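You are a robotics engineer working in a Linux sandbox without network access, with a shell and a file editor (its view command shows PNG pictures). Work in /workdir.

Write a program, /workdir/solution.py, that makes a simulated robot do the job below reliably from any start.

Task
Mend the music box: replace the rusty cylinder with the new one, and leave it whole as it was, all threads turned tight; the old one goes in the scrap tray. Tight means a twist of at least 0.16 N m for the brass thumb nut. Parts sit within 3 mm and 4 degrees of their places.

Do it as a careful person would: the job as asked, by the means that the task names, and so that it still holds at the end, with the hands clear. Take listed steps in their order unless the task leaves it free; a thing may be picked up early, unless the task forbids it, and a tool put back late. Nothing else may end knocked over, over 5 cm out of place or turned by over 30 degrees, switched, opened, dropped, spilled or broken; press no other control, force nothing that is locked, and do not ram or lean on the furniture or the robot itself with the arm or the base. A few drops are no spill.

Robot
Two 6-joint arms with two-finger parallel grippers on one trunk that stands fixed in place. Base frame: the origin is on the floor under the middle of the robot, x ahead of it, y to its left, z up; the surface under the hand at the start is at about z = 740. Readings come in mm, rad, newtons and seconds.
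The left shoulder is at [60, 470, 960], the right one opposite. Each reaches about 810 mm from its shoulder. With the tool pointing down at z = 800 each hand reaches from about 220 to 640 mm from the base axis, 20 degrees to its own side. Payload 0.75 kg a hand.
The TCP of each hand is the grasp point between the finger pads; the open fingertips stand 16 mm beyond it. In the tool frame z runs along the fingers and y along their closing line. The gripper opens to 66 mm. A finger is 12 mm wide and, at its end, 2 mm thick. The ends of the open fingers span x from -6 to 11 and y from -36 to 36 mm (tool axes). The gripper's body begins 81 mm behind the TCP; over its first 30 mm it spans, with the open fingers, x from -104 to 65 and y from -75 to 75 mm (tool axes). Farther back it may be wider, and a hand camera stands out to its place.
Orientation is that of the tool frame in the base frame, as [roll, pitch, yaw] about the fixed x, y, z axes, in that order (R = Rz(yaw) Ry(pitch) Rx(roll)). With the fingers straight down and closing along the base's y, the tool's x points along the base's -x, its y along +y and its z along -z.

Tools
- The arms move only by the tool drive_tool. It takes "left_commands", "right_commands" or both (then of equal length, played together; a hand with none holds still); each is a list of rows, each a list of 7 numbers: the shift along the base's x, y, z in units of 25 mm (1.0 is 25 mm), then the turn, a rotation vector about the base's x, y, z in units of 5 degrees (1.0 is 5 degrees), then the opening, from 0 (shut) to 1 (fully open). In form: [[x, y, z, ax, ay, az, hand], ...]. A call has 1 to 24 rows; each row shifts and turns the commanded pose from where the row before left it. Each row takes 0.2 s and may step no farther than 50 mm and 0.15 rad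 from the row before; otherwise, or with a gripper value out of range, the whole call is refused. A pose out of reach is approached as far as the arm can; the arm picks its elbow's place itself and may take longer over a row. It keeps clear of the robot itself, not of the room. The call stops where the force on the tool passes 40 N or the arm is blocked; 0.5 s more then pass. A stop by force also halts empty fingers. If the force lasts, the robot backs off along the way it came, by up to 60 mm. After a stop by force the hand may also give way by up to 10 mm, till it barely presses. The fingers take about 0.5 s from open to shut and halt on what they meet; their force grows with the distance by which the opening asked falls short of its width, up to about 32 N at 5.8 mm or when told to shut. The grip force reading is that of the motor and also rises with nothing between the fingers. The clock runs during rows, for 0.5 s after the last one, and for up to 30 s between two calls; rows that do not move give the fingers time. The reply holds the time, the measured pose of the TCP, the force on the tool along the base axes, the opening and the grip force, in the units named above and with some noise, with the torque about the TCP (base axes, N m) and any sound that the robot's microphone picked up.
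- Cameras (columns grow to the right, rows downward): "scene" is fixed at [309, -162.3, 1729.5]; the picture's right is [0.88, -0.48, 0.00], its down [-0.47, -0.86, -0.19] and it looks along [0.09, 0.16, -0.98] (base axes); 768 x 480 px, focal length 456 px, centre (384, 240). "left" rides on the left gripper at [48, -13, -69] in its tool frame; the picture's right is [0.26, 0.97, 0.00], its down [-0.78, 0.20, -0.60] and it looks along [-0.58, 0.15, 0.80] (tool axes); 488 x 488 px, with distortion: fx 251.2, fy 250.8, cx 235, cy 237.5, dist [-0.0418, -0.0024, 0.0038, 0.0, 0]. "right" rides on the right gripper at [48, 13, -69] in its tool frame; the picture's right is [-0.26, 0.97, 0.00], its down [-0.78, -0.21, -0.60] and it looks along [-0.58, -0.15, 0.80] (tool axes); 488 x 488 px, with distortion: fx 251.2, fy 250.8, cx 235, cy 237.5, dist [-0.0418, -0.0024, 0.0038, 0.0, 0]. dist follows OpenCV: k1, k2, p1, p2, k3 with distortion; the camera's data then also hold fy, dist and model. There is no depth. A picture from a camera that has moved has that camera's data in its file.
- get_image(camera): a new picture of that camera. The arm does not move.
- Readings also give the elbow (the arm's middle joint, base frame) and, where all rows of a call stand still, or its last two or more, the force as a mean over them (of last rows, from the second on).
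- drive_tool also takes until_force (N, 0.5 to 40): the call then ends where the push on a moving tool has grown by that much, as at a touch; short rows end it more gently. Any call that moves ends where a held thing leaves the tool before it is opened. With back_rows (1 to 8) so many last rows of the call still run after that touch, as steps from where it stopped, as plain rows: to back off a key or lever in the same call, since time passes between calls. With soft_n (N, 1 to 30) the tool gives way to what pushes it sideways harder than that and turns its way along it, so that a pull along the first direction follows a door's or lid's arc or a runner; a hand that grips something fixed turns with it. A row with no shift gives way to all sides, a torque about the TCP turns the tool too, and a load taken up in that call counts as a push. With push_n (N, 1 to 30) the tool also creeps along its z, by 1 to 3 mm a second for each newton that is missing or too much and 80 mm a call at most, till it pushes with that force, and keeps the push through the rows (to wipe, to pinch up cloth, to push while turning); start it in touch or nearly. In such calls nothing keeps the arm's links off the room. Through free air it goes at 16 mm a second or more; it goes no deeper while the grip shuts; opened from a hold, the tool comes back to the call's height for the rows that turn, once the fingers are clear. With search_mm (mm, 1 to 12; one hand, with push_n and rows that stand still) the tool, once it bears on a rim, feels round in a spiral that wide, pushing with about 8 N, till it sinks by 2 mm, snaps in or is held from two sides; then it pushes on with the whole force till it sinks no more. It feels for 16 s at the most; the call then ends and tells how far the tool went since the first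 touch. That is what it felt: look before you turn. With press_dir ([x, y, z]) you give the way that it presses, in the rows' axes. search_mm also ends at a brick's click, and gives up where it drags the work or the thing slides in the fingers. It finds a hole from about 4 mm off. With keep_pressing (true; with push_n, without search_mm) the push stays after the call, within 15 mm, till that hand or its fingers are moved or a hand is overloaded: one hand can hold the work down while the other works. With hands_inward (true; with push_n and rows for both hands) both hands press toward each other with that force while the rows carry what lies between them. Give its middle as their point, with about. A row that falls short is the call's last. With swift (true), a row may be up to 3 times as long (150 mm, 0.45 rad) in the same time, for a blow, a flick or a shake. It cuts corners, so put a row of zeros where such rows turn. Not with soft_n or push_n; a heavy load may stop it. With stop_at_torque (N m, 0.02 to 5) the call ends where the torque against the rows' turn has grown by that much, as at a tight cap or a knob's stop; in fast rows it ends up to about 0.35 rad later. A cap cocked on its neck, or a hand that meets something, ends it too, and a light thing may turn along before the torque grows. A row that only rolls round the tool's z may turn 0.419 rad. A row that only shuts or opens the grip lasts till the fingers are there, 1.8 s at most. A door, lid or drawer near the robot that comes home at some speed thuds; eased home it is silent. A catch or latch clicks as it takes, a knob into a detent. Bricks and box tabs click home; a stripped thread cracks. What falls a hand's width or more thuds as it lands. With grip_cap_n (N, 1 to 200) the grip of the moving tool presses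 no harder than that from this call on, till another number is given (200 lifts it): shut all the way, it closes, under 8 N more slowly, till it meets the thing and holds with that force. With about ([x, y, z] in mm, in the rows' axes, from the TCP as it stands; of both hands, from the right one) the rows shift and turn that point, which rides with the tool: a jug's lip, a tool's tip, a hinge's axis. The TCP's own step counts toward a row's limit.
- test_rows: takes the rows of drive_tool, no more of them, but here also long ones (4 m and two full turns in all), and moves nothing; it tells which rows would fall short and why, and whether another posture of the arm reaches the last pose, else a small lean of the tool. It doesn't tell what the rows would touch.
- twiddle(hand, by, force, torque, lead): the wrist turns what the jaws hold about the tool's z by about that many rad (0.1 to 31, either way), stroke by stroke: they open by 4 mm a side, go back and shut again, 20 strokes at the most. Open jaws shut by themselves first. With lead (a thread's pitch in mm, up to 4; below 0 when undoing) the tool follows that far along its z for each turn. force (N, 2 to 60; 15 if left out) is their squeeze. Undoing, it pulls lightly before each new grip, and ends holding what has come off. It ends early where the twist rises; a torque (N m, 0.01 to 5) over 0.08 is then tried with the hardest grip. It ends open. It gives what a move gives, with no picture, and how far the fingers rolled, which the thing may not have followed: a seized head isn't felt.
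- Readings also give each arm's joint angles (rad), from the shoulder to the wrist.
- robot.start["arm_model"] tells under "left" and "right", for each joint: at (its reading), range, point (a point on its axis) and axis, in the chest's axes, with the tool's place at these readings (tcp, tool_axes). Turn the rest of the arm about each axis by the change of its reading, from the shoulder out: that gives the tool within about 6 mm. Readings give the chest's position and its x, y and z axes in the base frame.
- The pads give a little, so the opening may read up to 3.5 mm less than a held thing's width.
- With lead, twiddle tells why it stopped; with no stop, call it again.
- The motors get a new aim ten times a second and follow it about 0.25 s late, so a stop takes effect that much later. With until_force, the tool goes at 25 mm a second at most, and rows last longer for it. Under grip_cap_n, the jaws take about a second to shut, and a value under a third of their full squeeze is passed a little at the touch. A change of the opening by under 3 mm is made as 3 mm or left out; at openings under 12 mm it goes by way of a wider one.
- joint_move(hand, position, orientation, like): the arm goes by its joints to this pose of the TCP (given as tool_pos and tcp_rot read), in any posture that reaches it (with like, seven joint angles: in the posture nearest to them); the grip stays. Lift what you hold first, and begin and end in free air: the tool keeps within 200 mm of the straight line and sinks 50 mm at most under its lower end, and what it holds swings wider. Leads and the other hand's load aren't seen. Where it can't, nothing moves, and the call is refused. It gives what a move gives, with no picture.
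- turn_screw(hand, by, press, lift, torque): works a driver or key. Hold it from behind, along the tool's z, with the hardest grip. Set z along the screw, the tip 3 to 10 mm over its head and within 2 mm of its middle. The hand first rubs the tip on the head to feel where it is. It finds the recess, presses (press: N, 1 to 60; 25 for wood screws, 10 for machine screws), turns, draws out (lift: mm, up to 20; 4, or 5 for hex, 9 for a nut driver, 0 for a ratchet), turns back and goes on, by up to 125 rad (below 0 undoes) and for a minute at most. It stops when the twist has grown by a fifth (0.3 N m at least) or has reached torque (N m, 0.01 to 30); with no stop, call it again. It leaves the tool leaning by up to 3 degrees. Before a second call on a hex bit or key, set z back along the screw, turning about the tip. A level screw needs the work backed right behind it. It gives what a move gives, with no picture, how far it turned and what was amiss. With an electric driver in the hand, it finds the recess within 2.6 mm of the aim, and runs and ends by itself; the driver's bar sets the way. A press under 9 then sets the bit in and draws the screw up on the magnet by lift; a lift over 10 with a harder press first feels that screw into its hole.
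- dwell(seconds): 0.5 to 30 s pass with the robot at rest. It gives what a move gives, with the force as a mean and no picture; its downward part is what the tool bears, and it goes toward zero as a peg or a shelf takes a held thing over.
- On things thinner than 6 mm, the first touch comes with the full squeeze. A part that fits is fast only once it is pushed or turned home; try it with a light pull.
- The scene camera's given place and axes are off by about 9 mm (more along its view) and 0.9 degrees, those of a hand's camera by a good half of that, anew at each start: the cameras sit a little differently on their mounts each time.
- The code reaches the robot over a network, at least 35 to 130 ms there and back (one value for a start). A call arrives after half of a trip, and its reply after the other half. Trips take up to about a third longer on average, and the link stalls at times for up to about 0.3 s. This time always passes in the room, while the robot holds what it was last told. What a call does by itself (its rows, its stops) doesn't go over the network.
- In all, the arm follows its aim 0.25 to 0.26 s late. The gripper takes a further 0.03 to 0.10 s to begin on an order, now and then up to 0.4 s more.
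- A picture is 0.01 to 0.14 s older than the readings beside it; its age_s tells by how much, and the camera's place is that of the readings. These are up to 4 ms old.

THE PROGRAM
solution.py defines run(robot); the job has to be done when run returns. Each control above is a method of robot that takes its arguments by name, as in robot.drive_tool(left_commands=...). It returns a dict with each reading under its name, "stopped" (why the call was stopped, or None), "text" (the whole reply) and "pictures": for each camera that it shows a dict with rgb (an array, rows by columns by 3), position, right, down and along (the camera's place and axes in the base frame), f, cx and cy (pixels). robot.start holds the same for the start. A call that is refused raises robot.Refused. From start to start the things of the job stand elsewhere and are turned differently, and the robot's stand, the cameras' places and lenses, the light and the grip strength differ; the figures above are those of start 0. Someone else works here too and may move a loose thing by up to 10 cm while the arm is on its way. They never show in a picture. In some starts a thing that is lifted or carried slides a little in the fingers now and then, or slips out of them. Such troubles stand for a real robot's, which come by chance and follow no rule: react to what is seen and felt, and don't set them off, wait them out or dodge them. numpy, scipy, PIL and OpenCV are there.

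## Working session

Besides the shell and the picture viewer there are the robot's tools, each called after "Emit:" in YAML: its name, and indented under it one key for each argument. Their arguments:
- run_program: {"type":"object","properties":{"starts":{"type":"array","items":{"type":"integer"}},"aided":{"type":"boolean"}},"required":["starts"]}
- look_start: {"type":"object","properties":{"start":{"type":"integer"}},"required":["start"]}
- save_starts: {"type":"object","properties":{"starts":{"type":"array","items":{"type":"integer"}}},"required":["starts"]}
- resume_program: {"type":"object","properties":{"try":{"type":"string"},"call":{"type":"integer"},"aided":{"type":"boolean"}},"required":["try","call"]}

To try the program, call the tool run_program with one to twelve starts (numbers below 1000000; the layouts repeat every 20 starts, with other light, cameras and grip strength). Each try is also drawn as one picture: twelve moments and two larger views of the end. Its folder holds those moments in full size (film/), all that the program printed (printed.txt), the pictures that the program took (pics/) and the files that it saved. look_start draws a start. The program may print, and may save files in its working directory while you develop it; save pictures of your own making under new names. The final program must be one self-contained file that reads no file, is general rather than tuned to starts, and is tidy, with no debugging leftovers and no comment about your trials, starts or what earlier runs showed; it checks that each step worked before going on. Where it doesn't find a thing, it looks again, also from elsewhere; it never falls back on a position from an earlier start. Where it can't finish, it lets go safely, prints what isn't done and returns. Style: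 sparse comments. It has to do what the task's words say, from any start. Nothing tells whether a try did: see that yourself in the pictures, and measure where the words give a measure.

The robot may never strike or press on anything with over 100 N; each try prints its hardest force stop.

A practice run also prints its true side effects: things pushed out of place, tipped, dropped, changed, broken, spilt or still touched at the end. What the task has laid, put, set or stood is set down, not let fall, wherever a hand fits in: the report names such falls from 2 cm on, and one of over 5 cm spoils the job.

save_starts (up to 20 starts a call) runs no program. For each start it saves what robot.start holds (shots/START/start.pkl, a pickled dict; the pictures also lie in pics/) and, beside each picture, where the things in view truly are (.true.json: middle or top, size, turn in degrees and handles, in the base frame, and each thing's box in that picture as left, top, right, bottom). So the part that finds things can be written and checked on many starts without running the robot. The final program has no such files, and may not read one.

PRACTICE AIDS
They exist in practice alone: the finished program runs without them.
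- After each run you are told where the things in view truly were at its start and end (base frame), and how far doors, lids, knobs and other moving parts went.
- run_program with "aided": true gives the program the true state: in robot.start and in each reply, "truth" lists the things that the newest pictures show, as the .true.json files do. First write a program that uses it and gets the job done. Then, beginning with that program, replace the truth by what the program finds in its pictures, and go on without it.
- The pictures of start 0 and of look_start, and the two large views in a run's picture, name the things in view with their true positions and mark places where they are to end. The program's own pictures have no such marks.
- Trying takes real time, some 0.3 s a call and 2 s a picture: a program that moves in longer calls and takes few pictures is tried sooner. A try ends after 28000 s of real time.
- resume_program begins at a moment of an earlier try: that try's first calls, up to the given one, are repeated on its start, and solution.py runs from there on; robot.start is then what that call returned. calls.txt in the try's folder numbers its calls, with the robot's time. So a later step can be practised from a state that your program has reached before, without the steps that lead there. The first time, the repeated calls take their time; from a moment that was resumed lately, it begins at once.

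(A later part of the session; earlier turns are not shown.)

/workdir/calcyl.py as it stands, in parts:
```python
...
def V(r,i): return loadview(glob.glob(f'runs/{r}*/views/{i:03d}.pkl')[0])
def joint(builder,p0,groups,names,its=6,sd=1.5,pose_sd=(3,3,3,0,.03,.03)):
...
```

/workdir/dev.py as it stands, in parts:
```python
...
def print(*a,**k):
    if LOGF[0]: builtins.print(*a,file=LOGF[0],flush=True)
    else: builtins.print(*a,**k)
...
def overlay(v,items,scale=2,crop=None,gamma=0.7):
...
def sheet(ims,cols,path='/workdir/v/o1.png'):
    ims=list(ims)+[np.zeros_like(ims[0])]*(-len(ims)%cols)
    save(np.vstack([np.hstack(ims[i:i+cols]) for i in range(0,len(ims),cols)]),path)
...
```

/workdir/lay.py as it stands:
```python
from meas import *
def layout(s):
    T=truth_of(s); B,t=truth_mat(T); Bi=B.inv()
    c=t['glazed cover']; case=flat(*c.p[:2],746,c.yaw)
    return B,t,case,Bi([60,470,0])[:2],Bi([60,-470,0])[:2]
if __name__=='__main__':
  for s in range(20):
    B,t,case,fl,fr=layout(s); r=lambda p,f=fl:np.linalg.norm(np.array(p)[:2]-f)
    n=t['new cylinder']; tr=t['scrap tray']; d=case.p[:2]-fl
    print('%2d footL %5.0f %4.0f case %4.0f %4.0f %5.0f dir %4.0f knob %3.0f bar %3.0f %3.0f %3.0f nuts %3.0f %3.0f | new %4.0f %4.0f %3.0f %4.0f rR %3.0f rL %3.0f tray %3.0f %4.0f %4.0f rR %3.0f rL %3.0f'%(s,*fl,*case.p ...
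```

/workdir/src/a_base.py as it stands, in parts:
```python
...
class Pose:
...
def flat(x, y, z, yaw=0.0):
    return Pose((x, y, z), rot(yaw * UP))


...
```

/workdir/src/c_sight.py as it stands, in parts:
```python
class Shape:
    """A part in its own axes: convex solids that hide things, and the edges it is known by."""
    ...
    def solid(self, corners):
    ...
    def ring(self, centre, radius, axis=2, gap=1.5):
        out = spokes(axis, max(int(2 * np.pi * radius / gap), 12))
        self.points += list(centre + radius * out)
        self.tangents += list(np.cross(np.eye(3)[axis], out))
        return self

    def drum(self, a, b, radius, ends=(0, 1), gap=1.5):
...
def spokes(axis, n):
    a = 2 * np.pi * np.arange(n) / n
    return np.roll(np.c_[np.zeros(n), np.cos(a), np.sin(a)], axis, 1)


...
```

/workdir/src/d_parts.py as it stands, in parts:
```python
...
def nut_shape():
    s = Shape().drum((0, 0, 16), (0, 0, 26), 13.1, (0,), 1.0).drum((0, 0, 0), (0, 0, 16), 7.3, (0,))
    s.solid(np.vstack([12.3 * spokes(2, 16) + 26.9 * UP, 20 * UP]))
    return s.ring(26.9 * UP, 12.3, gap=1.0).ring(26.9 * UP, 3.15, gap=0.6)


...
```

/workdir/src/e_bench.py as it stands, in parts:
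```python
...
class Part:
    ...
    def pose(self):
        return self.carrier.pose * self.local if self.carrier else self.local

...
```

```bash
cd /workdir && cat src/f_job.py dev.py
```

```text
CYLINDER_BED = CYLINDER_SEAT * Pose(R=rot([-0.56, 0, 0]))
NUT_GRIP = (0, 0, 29.5)
STROKE = 5.3
LIFT = 11.5
TWIST_WANTED, TWIST_ENOUGH = 0.22, 0.185


def cylinder_grips(shifts=(0, -10, 10, -20, 20)):
    return [(abs(x) / 10, hand_down((2 + x, 0, 11), heading)) for x in shifts for heading in (0, np.pi)]


def bridge_grips(leans):
    return [(5 * abs(lean), Pose((0, 0, 19.5)) * backed(hand_down((0, 0, 0), heading, lean), 9.0))
            for heading in (0, np.pi) for lean in leans]


class Job(Bench):
    def survey(self):
        left, right = self.cell.arms
        self.overviews = self.cell.locate()
        self.find(right, self.tray, np.array([0, -230, MAT_Z]), 220)
        self.find(right, self.new, np.array([0, -230, MAT_Z]), 220, [right.view])
        self.find(left, self.cover, np.array([20, 100, MAT_Z + 100]), 200)
        views = self.look_at(left, self.cover.pose((0, 0, 60)), 200)
        self.accept(self.cover, self.fit(self.cover, views, self.cover.pose, self.cover.spread(5)))
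        under = self.cover.pose * COVER_SEAT.inv()
        fits = [self.fit(self.case, views, flat(*under.p[:2], MAT_Z, under.yaw + turn), self.case.spread(1.5))
                for turn in (0, np.pi)]
        self.case.set(max(fits, key=lambda f: f.share).pose)
        for part, seat in zip((self.cover, self.bridge, self.old, *self.nuts),
                              (COVER_SEAT, BRIDGE_SEAT, CYLINDER_BED, *NUT_SEATS)):
            part.set(self.case.pose * seat, self.case)
        self.arm, self.helper = left, right

    def plan(self):
        """Chooses where the case is to stand for the work. Drawn straight across its length, it would tip."""
        self.home = self.stand = self.case.pose
        self.way = [(CASE, self.home)]
        tools = [seat * hand_down(NUT_GRIP, 0) for seat in NUT_SEATS] + [CYLINDER_BED * cylinder_grips()[0][1]]
        things = self.things(*self.group(self.case), self.cover)
        corners = np.array(list(itertools.product((-119, 143), (-60, 60), [0])))
        room = min(12, clearance(self.way, things) - 0.5)
        inward = unit(np.r_[self.arm.foot - self.home.p[:2], 0])

        def cost(shift):
            stretch = max(self.arm.stretch(self.home.moved(shift) * tool) for tool in tools)
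            askew = max(abs(unit(shift) @ self.home.R[:, 1]) - 0.72, 0) + max(0.72 - unit(shift) @ inward, 0)
            return (max(stretch - 550, 0) / 4) ** 2 + np.linalg.norm(shift) * 0.5 + (40 + 1000 * askew) * shift.any()

        for shift in sorted(np.array(list(itertools.product(range(-200, 41, 8), range(-40, 241, 8), [0]))), key=cost):
            way = [(CASE, self.home.moved(shift * t)) for t in np.linspace(1, 0, 7)]
            if not shift.any() or off_mat(way[0][1](corners)).max() < 0 and clearance(way, things) > room:
                self.stand, self.way = way[0][1], way
                return

    def fetch(self, arm, part, grips, then=(), rise=25):
        """Picks a part up. If it lies out of this hand's reach, the other one first puts it between them."""
        if min(self.effort(arm, part, part.pose * grip, part.opening) for _, grip in grips) > 8:
            other = self.helper if arm is self.arm else self.arm
            if other.stretch(part.pose * grips[0][1]) < arm.stretch(part.pose * grips[0][1]):
                self.pick(other, part, grips, rise=rise)
                holds = [(other, [part.local.inv()]), (arm, [grip for _, grip in grips[:2]])]
                between = (arm.foot + other.foot) / 2 + (200, 0)
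                self.put(other, part, self.free_spot(part, between, np.pi / 8 * np.arange(-6, 7), holds))
        self.pick(arm, part, grips, then, rise)

    def knob_grips(self):
        out = self.arm.bearing(self.case.pose.p) - self.case.pose.yaw
        return [(6 * lean + abs(turn), Pose((0, 0, 87.7)) * backed(hand_down((0, 0, 0), out + turn, lean), 3.3))
                for lean in (0, 0.12, 0.24, 0.36, 0.48) for turn in (0, -0.5, 0.5)]

    def park(self, part, near, keep_free=()):
        """Puts a part aside, out of the way of the work to come."""
        at_cylinder = self.stand * CYLINDER_BED * cylinder_grips()[0][1]
        keep_free = [*keep_free, (hand_shape(50), at_cylinder)]
        turns = 0.4 * np.arange(-4, 5) if part.period else [0]
        self.put(self.arm, part, self.free_spot(part, near, turns, [(self.arm, [part.local.inv()])], keep_free))

    def take_cover_off(self):
        self.pick(self.arm, self.cover, self.knob_grips(), rise=80)
        self.plan()
        self.park(self.cover, np.array([20, MAT_CENTRE[1] + MAT_HALF[1] + 70]), self.way)

    def slide_case(self, goal):
        """Draws the case over the board by its bridge."""
        arm, case = self.arm, self.case
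        for _ in range(3):
            if np.linalg.norm(goal.p - case.pose.p) < 18:
                return
            self.reach_for(arm, self.bridge, bridge_grips((0, 0.15, -0.15, 0.3, -0.3, 0.45, -0.45)), [goal * BRIDGE_SEAT])
            if self.close(arm, self.bridge):
                self.draw(goal)
                arm.relax()
            self.let_go(arm, self.bridge, carrier=case)
            arm.grip = 1.0
            arm.move(self.within_reach(arm, arm.pose, 25))
            self.track(arm, case)
        if np.linalg.norm(goal.p - case.pose.p) > 30:
            raise Failed('the case does not slide')

    def draw(self, goal):
        """The hand bears half the weight, so that the board stays put, and leads sideways, where the arm is soft."""
        arm, case, level = self.arm, self.case, self.arm.pose.p[2]
        way = unit(goal.p - case.pose.p)
        for _ in range(90):
            before, left = arm.pose, goal.p - case.pose.p
            out = unit(np.r_[before.p[:2] - arm.foot, 0])
            axes = np.array([out, np.cross(UP, out), UP]).T
            if left @ out * np.sign(way @ out) < 1.0:
                return
            aim, pull = unit(left + 8 * way) @ axes, -arm.force @ axes
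            lead = (6.5 * aim + LIFT * UP - pull) * (0, 2.2, 0.2)
            lead[2] = min(lead[2], level + 3.5 - before.p[2])
            step = aim * min(np.linalg.norm(left), 8) * (abs(lead[1]) < 7 and lead[2] < 1.2)
            turn = np.clip(0.3 * wrap(goal.yaw - case.pose.yaw), -0.012, 0.012) * step.any()
            stopped = arm.nudge(np.r_[axes @ (step + lead), 0, 0, turn * (abs(arm.get('torque')[2]) < 0.2)])
            moved = (arm.pose.p - before.p) * (1, 1, 0)
            print('   draw', left @ axes, 'pull', pull, 'cmd', step + lead, 'moved', moved @ axes, 'z %.1f op %.1f' % (arm.pose.p[2], arm.opening))
            if stopped or abs(arm.opening - self.bridge.width) > 1.3:
                return
            if np.linalg.norm(moved) > 1:
                view = arm.snap()
                shift = self.cell.follow_board(arm, view, moved)
                if off_mat(self.cover.pose.p) > 0:
                    self.cover.set(shift * self.cover.pose)
                case.set(shift * case.pose.moved(moved))
                if not self.accept(case, self.fit(case, [arm.look(view)], case.pose, case.spread(4)), 0.3):
                    return

    def wrist_at(self, point, angle):
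        """The upright tool at a point, turned so that the last joint stands at this angle."""
        tool = hand_down(point, self.arm.bearing(point))
        q = self.arm.joints_for(tool)
        if q is None:
            raise Failed('a thumb nut is out of reach')
        return hand_down(point, self.arm.bearing(point) + angle - q[5])

    def nut_height(self, nut, seat):
        """Looks how far a nut on its stud stands above its seat."""
        self.track(self.arm, self.case, 1.5)
        fit = self.fit(nut, [self.arm.view], nut.pose, (0.5, 0.5, 2.0, 0, 0, 0))
        height = fit.pose.p[2] - (self.case.pose * seat).p[2]
        nut.local = seat.raised(height)
        return height

    def regrip(self, nut, seat, angle):
        """Lets go of a nut on its stud, winds the wrist back and takes it again."""
        arm = self.arm
        arm.set_grip(nut.opening)
        arm.roll(angle - arm.q[5])
        height = self.nut_height(nut, seat)
        tool = self.wrist_at(nut.pose(NUT_GRIP), angle)
        if np.linalg.norm(tool.p - arm.pose.p) > 12:
            self.reach_for(arm, nut, [(0, nut.pose.inv() * tool)])
        elif np.linalg.norm((tool.p - arm.pose.p) / [1.3, 1.3, 2.0]) > 1:
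            arm.move(tool.raised(15), step=8.0)
            self.approach(arm, tool)
        if not self.close(arm, nut):
            raise Failed('the fingers do not close on a thumb nut')
        return height

    def comes_off(self):
        """Tries the held nut with a light pull."""
        arm, start = self.arm, self.arm.pose
        arm.move(start.raised(1.5))
        for _ in range(8):
            if arm.force[2] < -7.5:
                break
            if arm.pose.p[2] > start.p[2] + 4:
                return True
            arm.nudge(np.r_[1.5 * UP, 0, 0, 0])
        arm.relax()
        return False

    def unscrew(self, nut, seat):
        arm = self.arm
        self.reach_for(arm, nut, [(0, nut.pose.inv() * self.wrist_at(nut.pose(NUT_GRIP), -STROKE / 2))])
        for stroke in range(14):
            height = self.regrip(nut, seat, -STROKE / 2)
            arm.roll(STROKE)
            nut.local = seat.raised(min(height + STROKE / 2 / np.pi, 6.5))
            grip = arm.pose.inv() * nut.pose
            if height > 5.4 and self.comes_off():
                nut.set(arm.pose * grip, arm)
                self.lift(arm, 20)
                return self.park(nut, nut.pose.p + (0, 140, 0))
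        raise Failed('a thumb nut does not come off')

    def take_bridge_off(self):
        self.pick(self.arm, self.bridge, bridge_grips([0]), rise=30)
        self.park(self.bridge, self.bridge.pose.p + (0, 140, 0))

    def scrap_old(self):
        self.fetch(self.helper, self.old, cylinder_grips([0]), rise=40)
        self.travel(self.helper, self.within_reach(self.helper, self.tray_spot() * self.old.local.inv(), 70))
        self.track(self.helper, self.tray)
        self.put(self.helper, self.old, self.tray_spot())

    def tray_spot(self):
        beds = [self.tray.pose * flat(x, y, 5.0, yaw) * LYING for x in (0, -15, 15) for y in (0, -12, 12) for yaw in (0, np.pi)]
        return min(beds, key=lambda b: self.effort(self.helper, self.old, b * self.old.local.inv(), 38)
                  + np.linalg.norm(b.p[:2] - self.tray.pose.p[:2]) / 10 + 0.1 * abs(wrap(b.yaw - self.old.pose.yaw)))

    def fit_new(self):
        self.fetch(self.arm, self.new, cylinder_grips(), [self.case.pose * CYLINDER_BED])
        return self.install(self.arm, self.new, CYLINDER_BED, 19, 45)

    def fit_bridge(self):
        self.pick(self.arm, self.bridge, bridge_grips([0]), [self.case.pose * BRIDGE_SEAT])
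        return self.install(self.arm, self.bridge, BRIDGE_SEAT, 13, 30)

    def start_nut(self, nut, seat):
        """Sets a nut on its stud and gives it a first turn, till it holds against a light pull."""
        arm = self.arm
        self.pick(arm, nut, [(0, nut.pose.inv() * self.wrist_at(nut.pose(NUT_GRIP), STROKE / 2))])
        for _ in range(4):
            tool = self.wrist_at((self.case.pose * seat)(NUT_GRIP), STROKE / 2)
            self.seat(arm, nut, seat * flat(0, 0, 0, (tool * nut.local).yaw - self.case.pose.yaw), 8, 30, 6.5)
            arm.nudge(np.r_[-1.5 * UP, 0, 0, 0])
            arm.roll(-STROKE, stop_at_torque=0.12)
            self.feel(arm)
            if not self.comes_off():
                return nut.set(self.case.pose * seat.raised(5.7), self.case)
            self.lift(arm, 20)
        raise Failed('a thumb nut does not take on its thread')

    def twist(self):
        readings = [self.arm.get('torque')[2]]
        for _ in range(2):
            self.arm.rest(1)
            readings.append(self.arm.get('torque')[2])
        return np.mean(readings)

    def tighten(self, idle):
        """Turns the held nut on in small steps till it is tight or the pads slip. Tells the twist reached."""
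        arm, twists = self.arm, [0.0]
        start = arm.pose
        for _ in range(20):
            arm.roll(-0.05)
            twists.append(self.twist() - idle)
            if np.mean(twists[-2:]) > TWIST_WANTED or np.linalg.norm((arm.pose.p - start.p)[:2]) > 2.0:
                break
        print('twists', np.round(twists, 3), 'idle', idle, 'grip', arm.get('finger_force'))
        return np.convolve(twists, [0.5, 0.5], 'valid').max()

    def screw_on(self, nut, seat):
        arm, idle, home = self.arm, [0.03], False
        self.start_nut(nut, seat)
        for _ in range(18):
            height = self.regrip(nut, seat, STROKE / 2)
            print('height', height)
            if home and height < 0.9:
                if self.tighten(max(np.median(idle), 0.02)) > TWIST_ENOUGH:
                    return self.let_go(arm, nut, carrier=self.case)
                continue
            start = arm.q[5]
            home = bool(arm.roll(-STROKE, 0.4 if height > 1.6 else 0.13, stop_at_torque=0.08))
            nut.local = seat.raised(max(height - (start - arm.q[5]) / 2 / np.pi, 0))
            if height > 1.6 and not home:
                idle.append(self.twist())
        raise Failed('a thumb nut does not turn tight')

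    def fit_cover(self):
        self.pick(self.arm, self.cover, self.knob_grips(), [self.case.pose * COVER_SEAT])
        return self.install(self.arm, self.cover, COVER_SEAT, 6.2, 80)
# development loader: executes src/*.py in one namespace
import glob,os,pickle,numpy as np
np.set_printoptions(precision=2,suppress=True,linewidth=200)
for _f in sorted(glob.glob('/workdir/src/*.py')):
    exec(compile(open(_f).read(),_f,'exec'),globals())
VIEWS=[]
import builtins
LOGF=[None]
def say(*a): builtins.print(*a); print(*a) if LOGF[0] else None
def print(*a,**k):
    if LOGF[0]: builtins.print(*a,file=LOGF[0],flush=True)
    else: builtins.print(*a,**k)
def tofile(): LOGF[0]=open('log.txt','w')
_look=Arm.look
def _dlook(self,view=None):
    v=_look(self,view); v.tag=''; v.hand=self.name; VIEWS.append(v)
    d={k:x for k,x in v.__dict__.items() if k not in ('smooth','light','free')}
    os.makedirs('views',exist_ok=True); pickle.dump(d,open('views/%03d.pkl'%(len(VIEWS)-1),'wb'))
    return v
Arm.look=_dlook
def loadview(f):
    v=View.__new__(View); v.__dict__.update(pickle.load(open(f,'rb')))
    v.smooth=cv2.GaussianBlur(v.rgb.astype(np.float32),(0,0),0.8); v.light=cv2.GaussianBlur(v.smooth.mean(2),(0,0),6)+20; v.free=np.ones(v.rgb.shape[:2],bool); v.mask_fingers(); return v
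def deg(d): return np.r_[d[:3],np.degrees(d[3:])]
def truth_mat(truth):
    b=[x for x in truth if 'board' in x['name']][0]
    B=flat(*b['centre'][:2],0,np.radians(b['yaw']+90))*Pose((0,-10,0))
    out={}
    for x in truth:
        if 'centre' in x: out.setdefault(x['name'],B.inv()*flat(*x['centre'],np.radians(x['yaw'])))
    return B,out
def save(a,path):
    cv2.imwrite(path,np.ascontiguousarray(a[...,::-1]))

def overlay(v,items,scale=2,crop=None,gamma=0.7):
    im=cv2.resize((255*(v.rgb/255.)**gamma).astype(np.uint8),None,fx=scale,fy=scale,interpolation=cv2.INTER_CUBIC)
    allp=[]
    for i,(sh,po) in enumerate(items):
        s=Sighting(v,sh,po,items[:i]+items[i+1:],1)
        for u in (s.uv+0.5)*scale-0.5:
            cv2.circle(im,(int(round(u[0]*16)),int(round(u[1]*16))),12,[(0,255,0),(255,0,255),(0,255,255),(255,0,0)][i%4],-1,cv2.LINE_AA,4)
    if crop is not None:
        c=(v.project(crop[0])*scale).astype(int); h=crop[1]
        im=cv2.copyMakeBorder(im,h,h,h,h,0); c=np.clip(c,0,int(488*scale)); im=im[c[1]:c[1]+2*h,c[0]:c[0]+2*h]
    return im
def sheet(ims,cols,path='/workdir/v/o1.png'):
    ims=list(ims)+[np.zeros_like(ims[0])]*(-len(ims)%cols)
    save(np.vstack([np.hstack(ims[i:i+cols]) for i in range(0,len(ims),cols)]),path)
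class Counter:
    def __init__(s,robot,n=0): s._r=robot; s.n=n; s.start=robot.start; s.Refused=robot.Refused; s.log=[]
    def __getattr__(s,k):
        f=getattr(s._r,k)
        def g(**a):
            s.n+=1; r=f(**a)
            if 'truth' in r: s.truth=r['truth']
            return r
        return g
def checkpoint(name,cell,*state):
    r=cell.robot; rd=cell.reading; cell.robot=None; cell.reading={k:v for k,v in rd.items() if k!='pictures'}
    pickle.dump((r.n,len(VIEWS),cell,state),open(f'ck_{name}.pkl','wb')); cell.robot=r; cell.reading=rd
    print(f'== checkpoint {name} call {r.n} t {rd["t"]}')
def restore(path,robot):
    n,nv,cell,state=pickle.load(open('/workdir/runs/'+path,'rb')); cell.robot=Counter(robot,n); VIEWS.extend([None]*nv)
    return (cell,)+state

# ---- logging hooks
LOG=[]
def _wrap(cls,name,post=None,pre=None):
    f=getattr(cls,name)
    def g(self,*a,**k):
        if pre: pre(self,*a,**k)
        r=f(self,*a,**k)
        if post: post(self,r,*a,**k)
        return r
    setattr(cls,name,g)
def _fitlog(self,r,part,views,guess,spread,frame=None):
    d=deg(r.pose.minus(guess))
    print('   fit v%d %-8s s%.1f share %.2f n %3d d %5.1f %5.1f %5.1f | %5.1f %5.1f %5.1f'%(len(VIEWS)-1,part.name[:8],spread[0],r.share,r.count,*d))
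_wrap(Bench,'fit',_fitlog)
def _calllog(self,r,method,**k):
    p=self.pose; F=r[self.name+'_force']; T=r[self.name+'_torque']
    rows=k.get(self.name+'_commands',[])
    print('  c%d t%.0f %s n%d p %6.1f %6.1f %6.1f tilt %.1f q5 %5.2f op %.1f F %5.1f %5.1f %5.1f Tz %5.2f %s'%(self.cell.robot.n,r['t'],self.name[0],len(rows),*p.p,180-np.degrees(p.tilt),self.q[5],self.opening,*F,T[2],r['stopped'] or ''))
_wrap(Arm,'call',_calllog)
for _n in ('travel','reach_for','pick','put','seat','creep','find','let_go','lift'):
    _wrap(Bench,_n,pre=lambda self,arm,*a,_n=_n,**k: print(' >',_n,arm.name[0],*[getattr(x,'name',None) or (np.round(x.p,1) if isinstance(x,Pose) else '') for x in a]))
_wrap(Bench,'creep',post=lambda s,r,*a,**k: print(' < creep left %.1f'%r))
_wrap(Arm,'look',post=lambda s,v,*a,**k: print('  look v%d grid %d %.2f'%(len(VIEWS)-1,*v.stat[:2]),deg(v.stat[2])))
def ck(name,job):
    cell=job.cell; r=cell.robot; rd=cell.reading; cell.robot=None; cell.reading={k:v for k,v in rd.items() if k!='pictures'}
    vs=[a.__dict__.pop('view',None) for a in cell.arms]
    pickle.dump((r.n,len(VIEWS),job),open(f'ck_{name}.pkl','wb'))
    for a,v in zip(cell.arms,vs): a.view=v
    cell.robot=r; cell.reading=rd
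    print(f'== checkpoint {name} call {r.n} t {rd["t"]}')
def unck(path,robot):
    n,nv,job=pickle.load(open(glob.glob('/workdir/runs/'+path)[0],'rb')); job.cell.robot=Counter(robot,n); VIEWS.extend([None]*nv)
    shapes={'case':CASE,'cover':COVER,'bridge':BRIDGE,'thumb nut':NUT,'rusty cylinder':CYLINDER,'new cylinder':CYLINDER,'scrap tray':TRAY}
    import unittest.mock as m
    with m.patch.dict(globals(),{'Cell':lambda r:None}): fresh=Job(None)
    for p,f in zip(job.parts,fresh.parts):
        for k,x in f.__dict__.items():
            if k not in ('carrier','local'): setattr(p,k,x)
    for k,x in fresh.__dict__.items(): job.__dict__.setdefault(k,x)
    return job
import traceback
def flow(j):
    N=list(zip(j.nuts,NUT_SEATS))
    return [('survey',j.survey),('open',j.take_cover_off),('slid',lambda:j.slide_case(j.stand)),('nut0',lambda:j.unscrew(*N[0])),('nut1',lambda:j.unscrew(*N[1])),
      ('bridge',j.take_bridge_off),('scrap',j.scrap_old),('new',j.fit_new),('bridge2',j.fit_bridge),('on0',lambda:j.screw_on(*N[0])),('on1',lambda:j.screw_on(*N[1])),
      ('back',lambda:j.slide_case(j.home)),('cover',j.fit_cover),('end',lambda:j.retire(j.arm))]
def play(j,after=None,until=None):
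    steps=flow(j); names=[n for n,_ in steps]
    for name,step in steps[names.index(after)+1 if after else 0:names.index(until)+1 if until else None]:
        try: r=step()
        except Exception as e:
            print(traceback.format_exc()); say('FAILED in',name,repr(e),getattr(e.args[0],'name',''),'call',j.cell.robot.n); ck('fail',j)
            for a in j.cell.arms: a.look()
            return
        if r is False: say('step',name,'returned False')
        ck(name,j)
    say('done',j.cell.robot.n,j.cell.reading['t'])
```

```bash
cd /workdir; cat calcyl.py; cat digest.py; sed -n 88,100p src/b_arm.py
```

```text
from dev import *
import sys
def V(r,i): return loadview(glob.glob(f'runs/{r}*/views/{i:03d}.pkl')[0])
def joint(builder,p0,groups,names,its=6,sd=1.5,pose_sd=(3,3,3,0,.03,.03)):
    p=np.array(p0,float); poses=[g[1] for g in groups]; k=len(p); free=np.array(pose_sd)>0; m=free.sum()
    for it in range(its):
        sh=builder(p); alts=[]
        for i in range(k):
            q=p.copy(); q[i]+=1e-3; alts.append(builder(q))
        Js=[];W=[];S=[];T=[]
        for gi,(views,_,others) in enumerate(groups):
            po=poses[gi]
            for v in views:
                s=Sighting(v,sh,po,others,4)
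                if len(s.points)<5: continue
                eye=po.inv()(v.pose.p); P,_=sh.edges(eye); idx=cKDTree(P).query(s.points)[1]
                J=np.zeros((len(idx),k+m*len(groups)))
                for i,a in enumerate(alts):
                    P2,_=a.edges(eye)
                    if len(P2)==len(P): J[:,i]=((v.project(po(P2[idx]))-s.uv)*s.normals).sum(1)*1e3
                J[:,k+m*gi:k+m*gi+m]=(s.slopes(po)@np.kron(np.eye(2),po.R))[:,free]
                Js.append(J); w,st=s.peaks(); W.append(w); S.append(st); T.append(s.points)
        J=np.vstack(Js);W=np.vstack(W);S=np.vstack(S); x=np.zeros(J.shape[1])
        pr=np.r_[np.ones(k)/np.array(sd)**2,np.tile(1/np.array(pose_sd)[free]**2,len(groups))]; d0=np.r_[p-p0,np.zeros(m*len(groups))]
        for width in np.repeat([2.,1.3] if it<its-2 else [1,.8],4):
            e=W-(J@x)[:,None]; w=S*np.exp(-.5*(e/width)**2); w/=w.sum(1,keepdims=True)+.25
            info=J.T@(J*w.sum(1)[:,None])+np.diag(pr)
            x=x+np.linalg.solve(info,J.T@(w*e).sum(1)-(d0+x)*pr)
        p+=x[:k]
        for gi in range(len(groups)):
            d=np.zeros(6); d[free]=x[k+m*gi:k+m*gi+m]; poses[gi]=poses[gi].moved(np.kron(np.eye(2),poses[gi].R)@d)
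    hits=(S*np.exp(-.5*(e/.8)**2)).max(1); print('share',hits.mean())
    print(' '.join('%s=%.2f(%.2f)'%a for a in zip(names.split(),p,np.sqrt(np.diag(np.linalg.inv(info))))))
    return p,poses,np.vstack(T),hits
def start(views,c,shape=None):
    shape=shape or CYLINDER
    gs=scan(views,shape,Pose((0,0,c[2])),np.array(c[:2])-20,np.array(c[:2])+20,2*np.pi,3); gs+=[g*flat(0,0,0,np.pi) for g in gs[:2]]
    return max([Fit(views,shape,g,(5,5,2,0,.03,.08),[(FITTINGS,Pose())],g.R) for g in gs],key=lambda f:f.share)
NEW=[('029_start200',[63,64],(-79,-230,766)),('029_start200',[67,68,69],(-110,-4,760)),('029_start201',[67,68],(-57,-227,760)),('029_start201',[71,72,73],(-135,-76,760)),('029_start202',[63,64],(-47,-228,760)),('029_start202',[67,68,69],(-98,-88,760))]
OLD=[('029_start200',[58,59],(-113,10,760)),('029_start201',[62,63],(-140,-66,760)),('029_start202',[58,59],(-97,-88,760))]
def load(L):
    out=[]
    for r,ix,c in L:
        vs=[V(r,i) for i in ix]; f=start(vs,c); out.append((vs,f.pose,[(FITTINGS,Pose())])); print(r,ix,f.pose.p,round(f.share,2))
    return out
def b(p):
    x0,x1,r,g0,g1,R,a,ar=p
    s=Shape().drum((x0,0,0),(x1,0,0),r).drum((g0,0,0),(g1,0,0),R)
    return s.drum((-a,0,0),(a,0,0),ar)
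if __name__=='__main__':
    for L in (NEW,OLD):
        G=load(L)
        p,poses,T,h=joint(b,[-33.5,43.5,12.8,-45,-40,15.4,58.5,3],G,'x0 x1 r g0 g1 R a ar')
        for po in poses: print(po.p,np.degrees(np.arcsin(po.R[2,0])))
        if L is NEW:
            sheet([overlay(v,[(b(p),po)],3,(po.p,240)) for (vs,_,_),po in zip(G,poses) for v in vs[-1:]],3)
"""short digest of a run's log: python3 digest.py 029_start200"""
import sys,re,glob
for pat in sys.argv[1:]:
  for d in sorted(glob.glob(f'/workdir/runs/{pat}*')):
    print('=====',d[14:]); out=[]
    for l in open(d+'/log.txt'):
        l=l.rstrip()
        m=re.match(r'   fit v(\d+) (.{8}) s(\S+) share (\S+) n +(\d+) d (.*)',l)
        if m:
            d_=[float(x) for x in m[6].replace('|','').split()]; s=float(m[3]); sh=float(m[4])
            if s!=5 and s!=1.5 and (max(map(abs,d_[:3]))>2 or max(map(abs,d_[3:]))>2 or sh<.33): out.append('[v%s %s s%g %.2f %s]'%(m[1],m[2].strip(),s,sh,' '.join('%.0f'%x for x in d_)))
        elif l.startswith('== checkpoint'): w=l.split(); print(w[2],w[4],' '.join(out)); out=[]
        elif 'stopped' in l and 'torque' not in l: out.append('STOP '+l.split()[0]+l[l.index('stopped')+7:][:70])
        elif l.startswith(' > reach_for'): out.append('R')
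        elif l.startswith(' > find'): out.append('FIND')
        elif l.startswith(' < creep'):
            x=float(l.split()[-1])
            if abs(x)>1.5: out.append('left%.1f'%x)
        elif l.startswith('height'): out.append('h%.1f'%float(l.split()[1]))
        elif l.startswith('twists'): out.append('tw'+' '.join(l[l.index('[')+1:l.index(']')].split()[-3:])+' g'+l.split()[-1])
        elif l.startswith('  look'):
            w=l.split()
            if int(w[3])<100 or float(w[4])<.75: out.append('(%s grid %s %s)'%(w[1],w[3],w[4]))
        elif l.startswith(('FAILED','step','!')): out.append(l)
    print(' '.join(out))
        return np.arctan2(*(point[:2] - self.foot)[::-1])

    def solve(self, pose, q, chain):
        q = q.copy()
        for _ in range(40):
            tool, J = chain(q)
            e = pose.minus(tool)
            if np.abs(e * [1, 1, 1, 200, 200, 200]).max() < 0.005:
                break
            W = np.array([1, 1, 1, 200, 200, 200])[:, None] * J
            step = np.linalg.solve(W.T @ W + 20 * np.eye(6), W.T @ (e * [1, 1, 1, 200, 200, 200]))
            q += step / max(1.0, np.abs(step).max() / 0.4)
            q[2] = max(q[2], 0.1)
```

```bash
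cd /workdir && cat > t6.py <<'E'
from calcyl import *
vs=[V('031',i) for i in range(68,77)]
best=None
for yaw in np.arange(0,6.28,0.3):
    for tilt in (60,70,80):
        g=flat(48.2,235.6,757,yaw)*Pose(R=rot([0,np.radians(tilt),0]))*Pose((0,0,-13.5))
        f=Fit(vs[1:5],NUT,g,(4,4,3,.15,.15,0),[],g*Pose((0,0,13.5)))
        if best is None or f.share>best.share: best=f
print(best.share,best.pose.p,np.degrees(best.pose.tilt))
def b(p):
    R,z0,z1,r,zt,rt,rh,s0=p
    s = Shape().drum((0, 0, z0), (0, 0, z1), R, (0,), 1.0).drum((0, 0, s0), (0, 0, z0), r, (0,),1.0)
    s.solid(np.vstack([rt * spokes(2, 16) + zt * UP, 20 * UP]))
    return s.ring(zt * UP, rt, gap=1.0).ring(zt * UP, rh, gap=0.6)
p,poses,T,h=joint(b,[13.1,16,26,7.3,26.9,12.3,3.15,0],[(vs,best.pose,[])],'R z0 z1 r zt rt rh s0',sd=[1,1,1,1,.01,1,1,1],pose_sd=(3,3,3,.05,.05,0))
po=poses[0]; print(po.p,np.degrees(po.tilt),po((0,0,13.5)),po(b(p).skin)[:,2].min())
pickle.dump(po,open('nut205.pkl','wb'))
sheet([overlay(v,[(b(p),po)],3,(po((0,0,13.5)),170)) for v in vs[1:]],4)
E
python3 t6.py
```

```text
0.5351259952390647 [ 52.84 218.69 752.56] 70.23755169912106
share 0.5560646256494565
R=12.95(0.05) z0=15.78(0.08) z1=26.00(1.00) r=7.36(0.06) zt=26.90(0.01) rt=12.20(0.06) rh=3.04(0.08) s0=-0.06(0.09)
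[ 52.79 218.72 752.87] 70.54625396490242 [ 45.23 228.96 757.36] 745.9137250778824
```

View /workdir/v/o1.png

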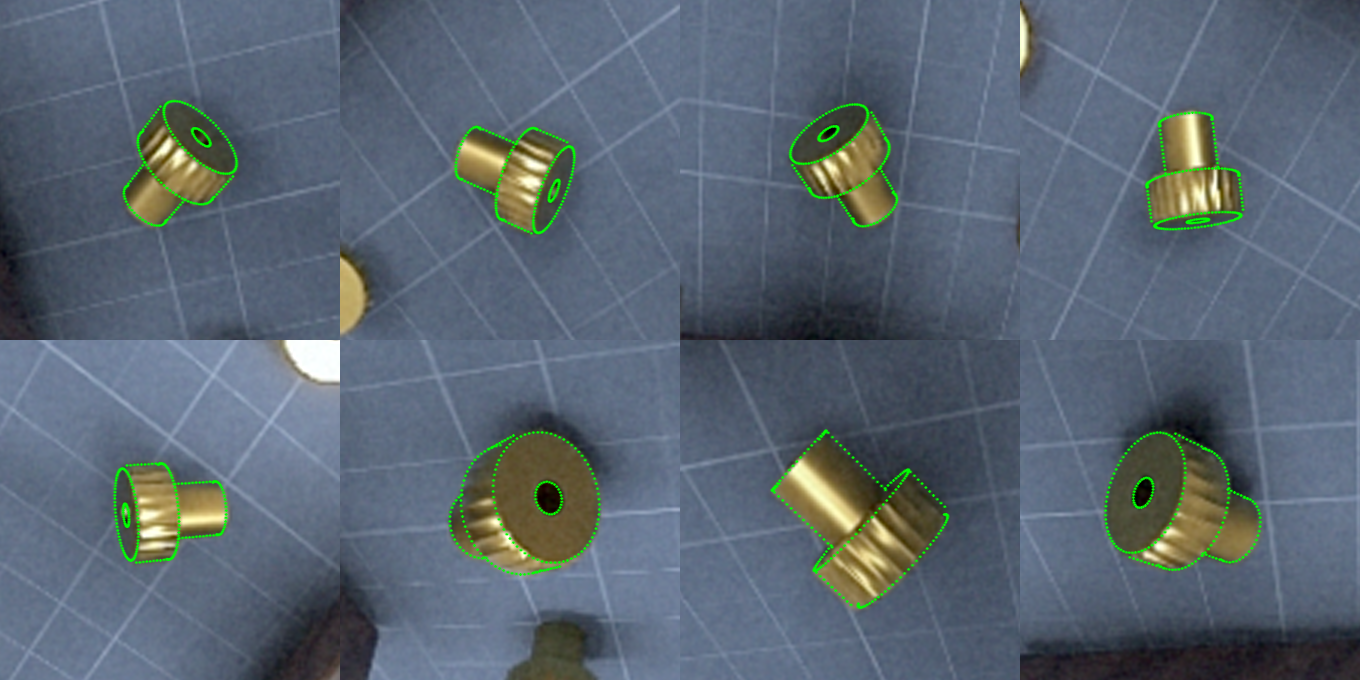

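```bash
cd /workdir && sed -i 's/drum((0, 0, 16), (0, 0, 26), 13.1, (0,), 1.0).drum((0, 0, 0), (0, 0, 16), 7.3, (0,))/drum((0, 0, 15.8), (0, 0, 26), 13.0, (0,), 1.0).drum((0, 0, 0), (0, 0, 15.8), 7.35, (0,), 1.0)/; s/12.3 \* spokes/12.25 * spokes/; s/ring(26.9 \* UP, 12.3, gap=1.0).ring(26.9 \* UP, 3.15/ring(26.9 * UP, 12.25, gap=1.0).ring(26.9 * UP, 3.1/' src/d_parts.py && grep -h '^! installed' runs/0{29,30}_*/log.txt; python3 digest.py 030_start203 030_start207 | cut -c1-400; grep -B12 -A3 'left the tool' runs/030_start205/log.txt | cut -c1-170; grep -B12 -A3 'left the tool' runs/029_start201/log.txt | cut -c1-170
```

```text
! installed new cylinder off 0.8 share 0.56 chi 3
! installed bridge off 0.2 share 0.54 chi 2
! installed cover off 0.5 share 0.67 chi 1
! installed new cylinder off 0.5 share 0.53 chi 1
! installed bridge off 0.6 share 0.55 chi 4
! installed cover off 0.3 share 0.70 chi 0
! installed new cylinder off 0.7 share 0.59 chi 3
! installed bridge off 0.9 share 0.57 chi 6
! installed new cylinder off 0.4 share 0.53 chi 1
! installed bridge off 0.6 share 0.59 chi 2
! installed new cylinder off 0.4 share 0.44 chi 1
! installed bridge off 1.1 share 0.57 chi 7
! installed cover off 0.3 share 0.69 chi 1
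! installed new cylinder off 0.4 share 0.50 chi 1
! installed bridge off 0.4 share 0.57 chi 2
! installed cover off 0.4 share 0.70 chi 1
! installed new cylinder off 0.2 share 0.55 chi 1
! installed bridge off 0.5 share 0.52 chi 3
! installed cover off 1.2 share 0.66 chi 5
! installed new cylinder off 0.2 share 0.53 chi 0
! installed bridge off 0.4 share 0.57 chi 2
! installed cover off 1.0 share 0.65 chi 4
===== 030_start203
survey 19 FIND FIND FIND
open 51 R
slid 90 R
nut0 200 R
nut1 346 R
bridge 379 R
scrap 448 R [v51 rusty cy s4 0.13 4 3 0 0 -0 1] [v51 rusty cy s14 0.29 -12 -16 -0 0 -0 2] R
new 529 R R ! installed new cylinder off 0.8 share 0.56 chi 3
bridge2 570 R [v74 bridge s3 0.54 0 -0 -3 -2 -1 -0] ! installed bridge off 0.2 share 0.54 chi 2
on0 740 R h5.2 h4.3 h3.4 h2.5 h1.7 h0.9 h0.1 h-0.1 tw0.2 0.23 0.27 g30.9
on1 922 R h5.6 h4.6 h3.7 h2.8 h2.1 h1.1 h0.5 h0.1 tw0.19 0.19 0.29 g31.0
back 962 R
cover 1001 R ! installed cover off 0.5 share 0.67 chi 1
end 1002 

===== 030_start207
survey 19 FIND FIND FIND
open 50 R
slid 101 R
nut0 227 R
nut1 332 R [v46 thumb nu s2 0.44 1 -2 1 -0 -0 0]
bridge 365 R [v50 bridge s2 0.44 0 1 -2 0 -0 0] [v50 bridge s8 0.45 0 1 -2 0 -0 0]
scrap 429 R [v57 rusty cy s4 0.50 -6 -3 -0 0 -0 1] R [v61 scrap tr s4 0.78 1 2 0 0 0 -0]
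new 512 R R ! installed new cylinder off 0.4 share 0.44 chi 1
bridge2 552 R [v80 bridge s3 0.57 0 -2 -3 -1 1 -0] ! installed bridge off 1.1 share 0.57 chi 7
on0 716 R h6.2 h4.5 h4.1 h3.1 h1.7 h1.3 h0.4 h0.4 tw0.2 0.23 0.26 g32.7
on1 866 R [v96 thumb nu s2 0.48 -1 1 -1 3 2 -0] h4.9 h5.0 h4.2 h2.9 h2.6 h2.0 h0.3 h-0.2 tw0.17 0.22 0.27 g32.9
back 913 R
cover 951 R [v124 cover s2 0.59 -1 1 -6 1 1 1] ! installed cover off 0.3 share 0.69 chi 1
end 952 

  c510 t626 l n1 p   58.0  268.6  779.8 tilt 0.3 q5  2.65 op 36.1 F  -1.4   0.6   1.8 Tz  0.03 
  c511 t627 l n1 p   58.0  269.0  778.3 tilt 0.4 q5  2.65 op 36.1 F  -2.0   0.7   1.3 Tz -0.03 
  c512 t627 l n1 p   57.4  269.8  775.2 tilt 0.6 q5  2.65 op 36.1 F  -2.1   0.5   1.0 Tz -0.01 
 < creep left -0.3
  c513 t628 l n1 p   57.8  270.1  775.2 tilt 0.6 q5  2.66 op 24.6 F  -2.0   0.8   0.5 Tz  0.03 
  look v67 grid 3949 0.90 [ 0.11  0.2  -0.22  0.04 -0.04 -0.01]
   fit v67 thumb nu s2.0 share 0.63 n 155 d   0.2  -0.2   0.4 |  -0.8  -0.7   0.0
 > lift l 
  c515 t631 l n8 p   61.1  268.6  792.2 tilt 0.3 q5  2.65 op 24.6 F   0.4  -0.6  -3.1 Tz  0.03 
  c516 t631 l n1 p   54.7  271.2  799.0 tilt 0.8 q5  2.65 op 24.6 F   1.9  -1.5  -2.9 Tz -0.09 
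 > seat l thumb nut [-82.  12.  77.]   
 > travel l [ 49.6 135.8 882.1]
  c517 t633 l n10 p   53.7  176.7  857.6 tilt 0.4 q5  2.67 op 0.0 F  -0.1   0.4  -1.9 Tz -0.03 stopped in row 7 (left hand): the held thing left the tool; the commanded p
Traceback (most recent call last):
  File "/workdir/dev.py", line 115, in play
    try: r=step()
Traceback (most recent call last):
  File "/workdir/dev.py", line 120, in play
    try: r=step()
```

```bash
cd /workdir && for r in runs/030_start20{3,4,7,8,9} runs/030_start210; do echo $r; grep -A3 '> lift' $r/log.txt | awk '/> lift/{getline; printf "%s ", $(NF-2)} END{print ""}'; done; for r in runs/030_start2*; do grep 'fit v.* s5.0' $r/log.txt | grep 'new cyl' | head -14 | awk '{printf "%s/%s ", $7,$9} END{print ""}'; done; cat dry.py | head -60
```

```text
runs/030_start203
-4.4 -2.9 -2.3 -3.4 -3.7 -3.1 -4.0 -2.7 -4.4 -3.5 -3.2 -4.9 
runs/030_start204
-4.1 -2.8 -2.2 -4.9 -2.8 -3.6 -3.0 -3.6 -3.4 -3.1 -4.5 
runs/030_start207
-4.3 -2.5 -3.2 -4.5 -2.5 -3.6 -3.6 -3.1 -4.2 -4.2 -3.4 -3.5 
runs/030_start208
-4.7 -2.5 -1.8 -4.0 -2.5 -3.1 -3.3 -2.9 -4.1 -3.5 -2.3 -4.4 
runs/030_start209
-4.6 -2.4 -2.1 -3.1 -3.9 -3.2 -3.1 -2.8 -3.6 -3.6 -2.9 -3.7 
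runs/030_start210
-4.6 -2.9 -2.8 -4.1 -3.8 -3.9 -3.1 -3.0 -4.1 -3.9 -3.6 -2.0 -4.6 
0.52/280 0.36/299 0.34/319 0.27/331 0.34/311 0.40/288 0.29/311 0.51/288 0.53/297 0.33/313 0.26/284 0.21/314 
0.41/323 0.31/301 0.26/323 0.27/314 0.21/323 0.28/318 0.31/303 0.40/321 0.23/295 0.15/323 0.27/300 0.13/320 0.41/646 0.28/602 
0.55/347 0.34/296 0.32/299 0.31/316 0.32/320 0.20/297 0.33/315 0.34/330 0.26/285 0.18/314 0.24/294 0.24/314 
0.47/315 0.36/320 0.26/275 0.27/270 0.30/219 0.21/233 0.39/317 0.49/315 0.18/289 0.20/314 0.21/285 0.26/315 0.45/315 0.23/295 
0.52/336 0.34/313 0.34/288 0.26/277 0.26/279 0.26/223 0.35/312 0.47/319 0.25/289 0.22/300 0.21/280 0.24/310 
0.53/350 0.35/319 0.26/278 0.26/286 0.17/264 0.25/235 0.37/315 0.49/328 0.25/281 0.19/314 0.20/281 0.23/303 
0.46/337 0.30/319 0.31/302 0.26/235 0.23/240 0.25/235 0.31/315 0.42/321 0.23/284 0.24/312 0.24/285 0.20/311 0.45/267 0.26/310 
0.45/315 0.31/320 0.27/307 0.29/319 0.30/315 0.24/317 0.33/319 0.47/313 0.17/284 0.14/314 0.16/279 0.17/331 
"""kinematic dry run of the planning on all layouts"""
import sys,io,contextlib,time
import dev
from lay import *
class R:
    def __init__(s,st): s.start=st; s.n=0
def fake_follow(self,path,loaded=False,**k):
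    for P in path:
        self.q=self.solve(P,self.q+DROOP,self.chain)-DROOP; TR.append((self.name,self.pose.p))
    return None
def fake_steer(self,goal,**k):
    a=self.pose; self.q=goal.copy(); TR.append((self.name,a.p,self.pose.p)); return None
Arm.steer=fake_steer; Arm.relax=lambda s:None; Arm.settle=lambda s,p,*a,**k: s.move(p)
def fake_roll(s,a,**k): s.q[5]+=a
Arm.roll=fake_roll
def fake_grip(s,w,**k): s.grip=w/66
Arm.set_grip=fake_grip; Arm.rest=lambda s,*a,**k:None
Arm.opening=property(lambda s:s.grip*66 if s.grip else 25.)
Arm.look=lambda s,*a:None
Bench.track=lambda s,*a,**k:0; Bench.inspect=lambda s,*a:None; Bench.feel=lambda s,*a:None
def fake_close(s,arm,part): arm.grip=0; return True
Bench.close=fake_close
def fake_creep(s,arm,goal,*a,**k): arm.move(goal); return 0
Bench.creep=fake_creep
class FF:
    share=1;count=0;chi=0
    def __init__(s,p): s.pose=p
    def temper(s,*a): return s
Bench.fit=lambda s,part,v,g,*a,**k:FF(g); Bench.bare=lambda s,*a:True
Job.nut_height=lambda s,*a:6.
def fake_draw(s,goal):
    t=s.arm.pose.moved(goal.p-s.case.pose.p); s.case.set(goal); s.arm.move(t)
Job.draw=fake_draw; Job.comes_off=lambda s:True
def fake_screw(s,nut,seat):
    Job.comes_off=lambda s:False
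    s.start_nut(nut,seat); s.regrip(nut,seat,2.65); s.let_go(s.arm,nut,s.case.pose*seat,s.case)
    Job.comes_off=lambda s:True
Job.screw_on=fake_screw; Arm.nudge=lambda s,*a:None
def setup(s,jit=None):
    B,t,case,fl,fr=layout(s); st=pickle.load(open(f'/workdir/shots/{s}/start.pkl','rb'))
    j=Job(R(st)); j.cell.base=B.inv()
    j.arm,j.helper=j.cell.arms
    n=t['new cylinder']; tr=t['scrap tray']; tr=flat(*tr.p[:2],746,tr.yaw)
    if jit: case,n,tr=jit(j,case,n,tr)
    j.case.set(case); j.home=case; j.new.set(n); j.tray.set(tr)
    for part, seat in zip((j.cover, j.bridge, j.old, *j.nuts),(COVER_SEAT, BRIDGE_SEAT, CYLINDER_BED, *NUT_SEATS)): part.set(case * seat, j.case)
    return j
def draw(j,im,col,parts=None):
    px=lambda P:np.round(np.c_[(640-P[:,1])*.34,(250-P[:,0])*.34]).astype(np.int32)
    for sh,po in parts:
        if sh is FITTINGS:
            for q in px(sh.skin): im[q[1],q[0]]=col
        else: cv2.polylines(im,[cv2.convexHull(px(po(sh.skin)))],True,col)
    return px
TR=[]
def one(s,jit=None):
    j=setup(s,jit); TR.clear(); im=np.zeros((170,370,3),np.uint8); msg='ok'; t0=time.time()
    px=draw(j,im,(110,110,110),j.things()); cv2.polylines(im,[px(np.array([[-180,-420],[180,-420],[180,440],[-180,440]]))],True,(60,60,255))
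    def snap(col,*ps): draw(j,im,col,[(p.shape,p.pose) for p in ps])
    try:
```

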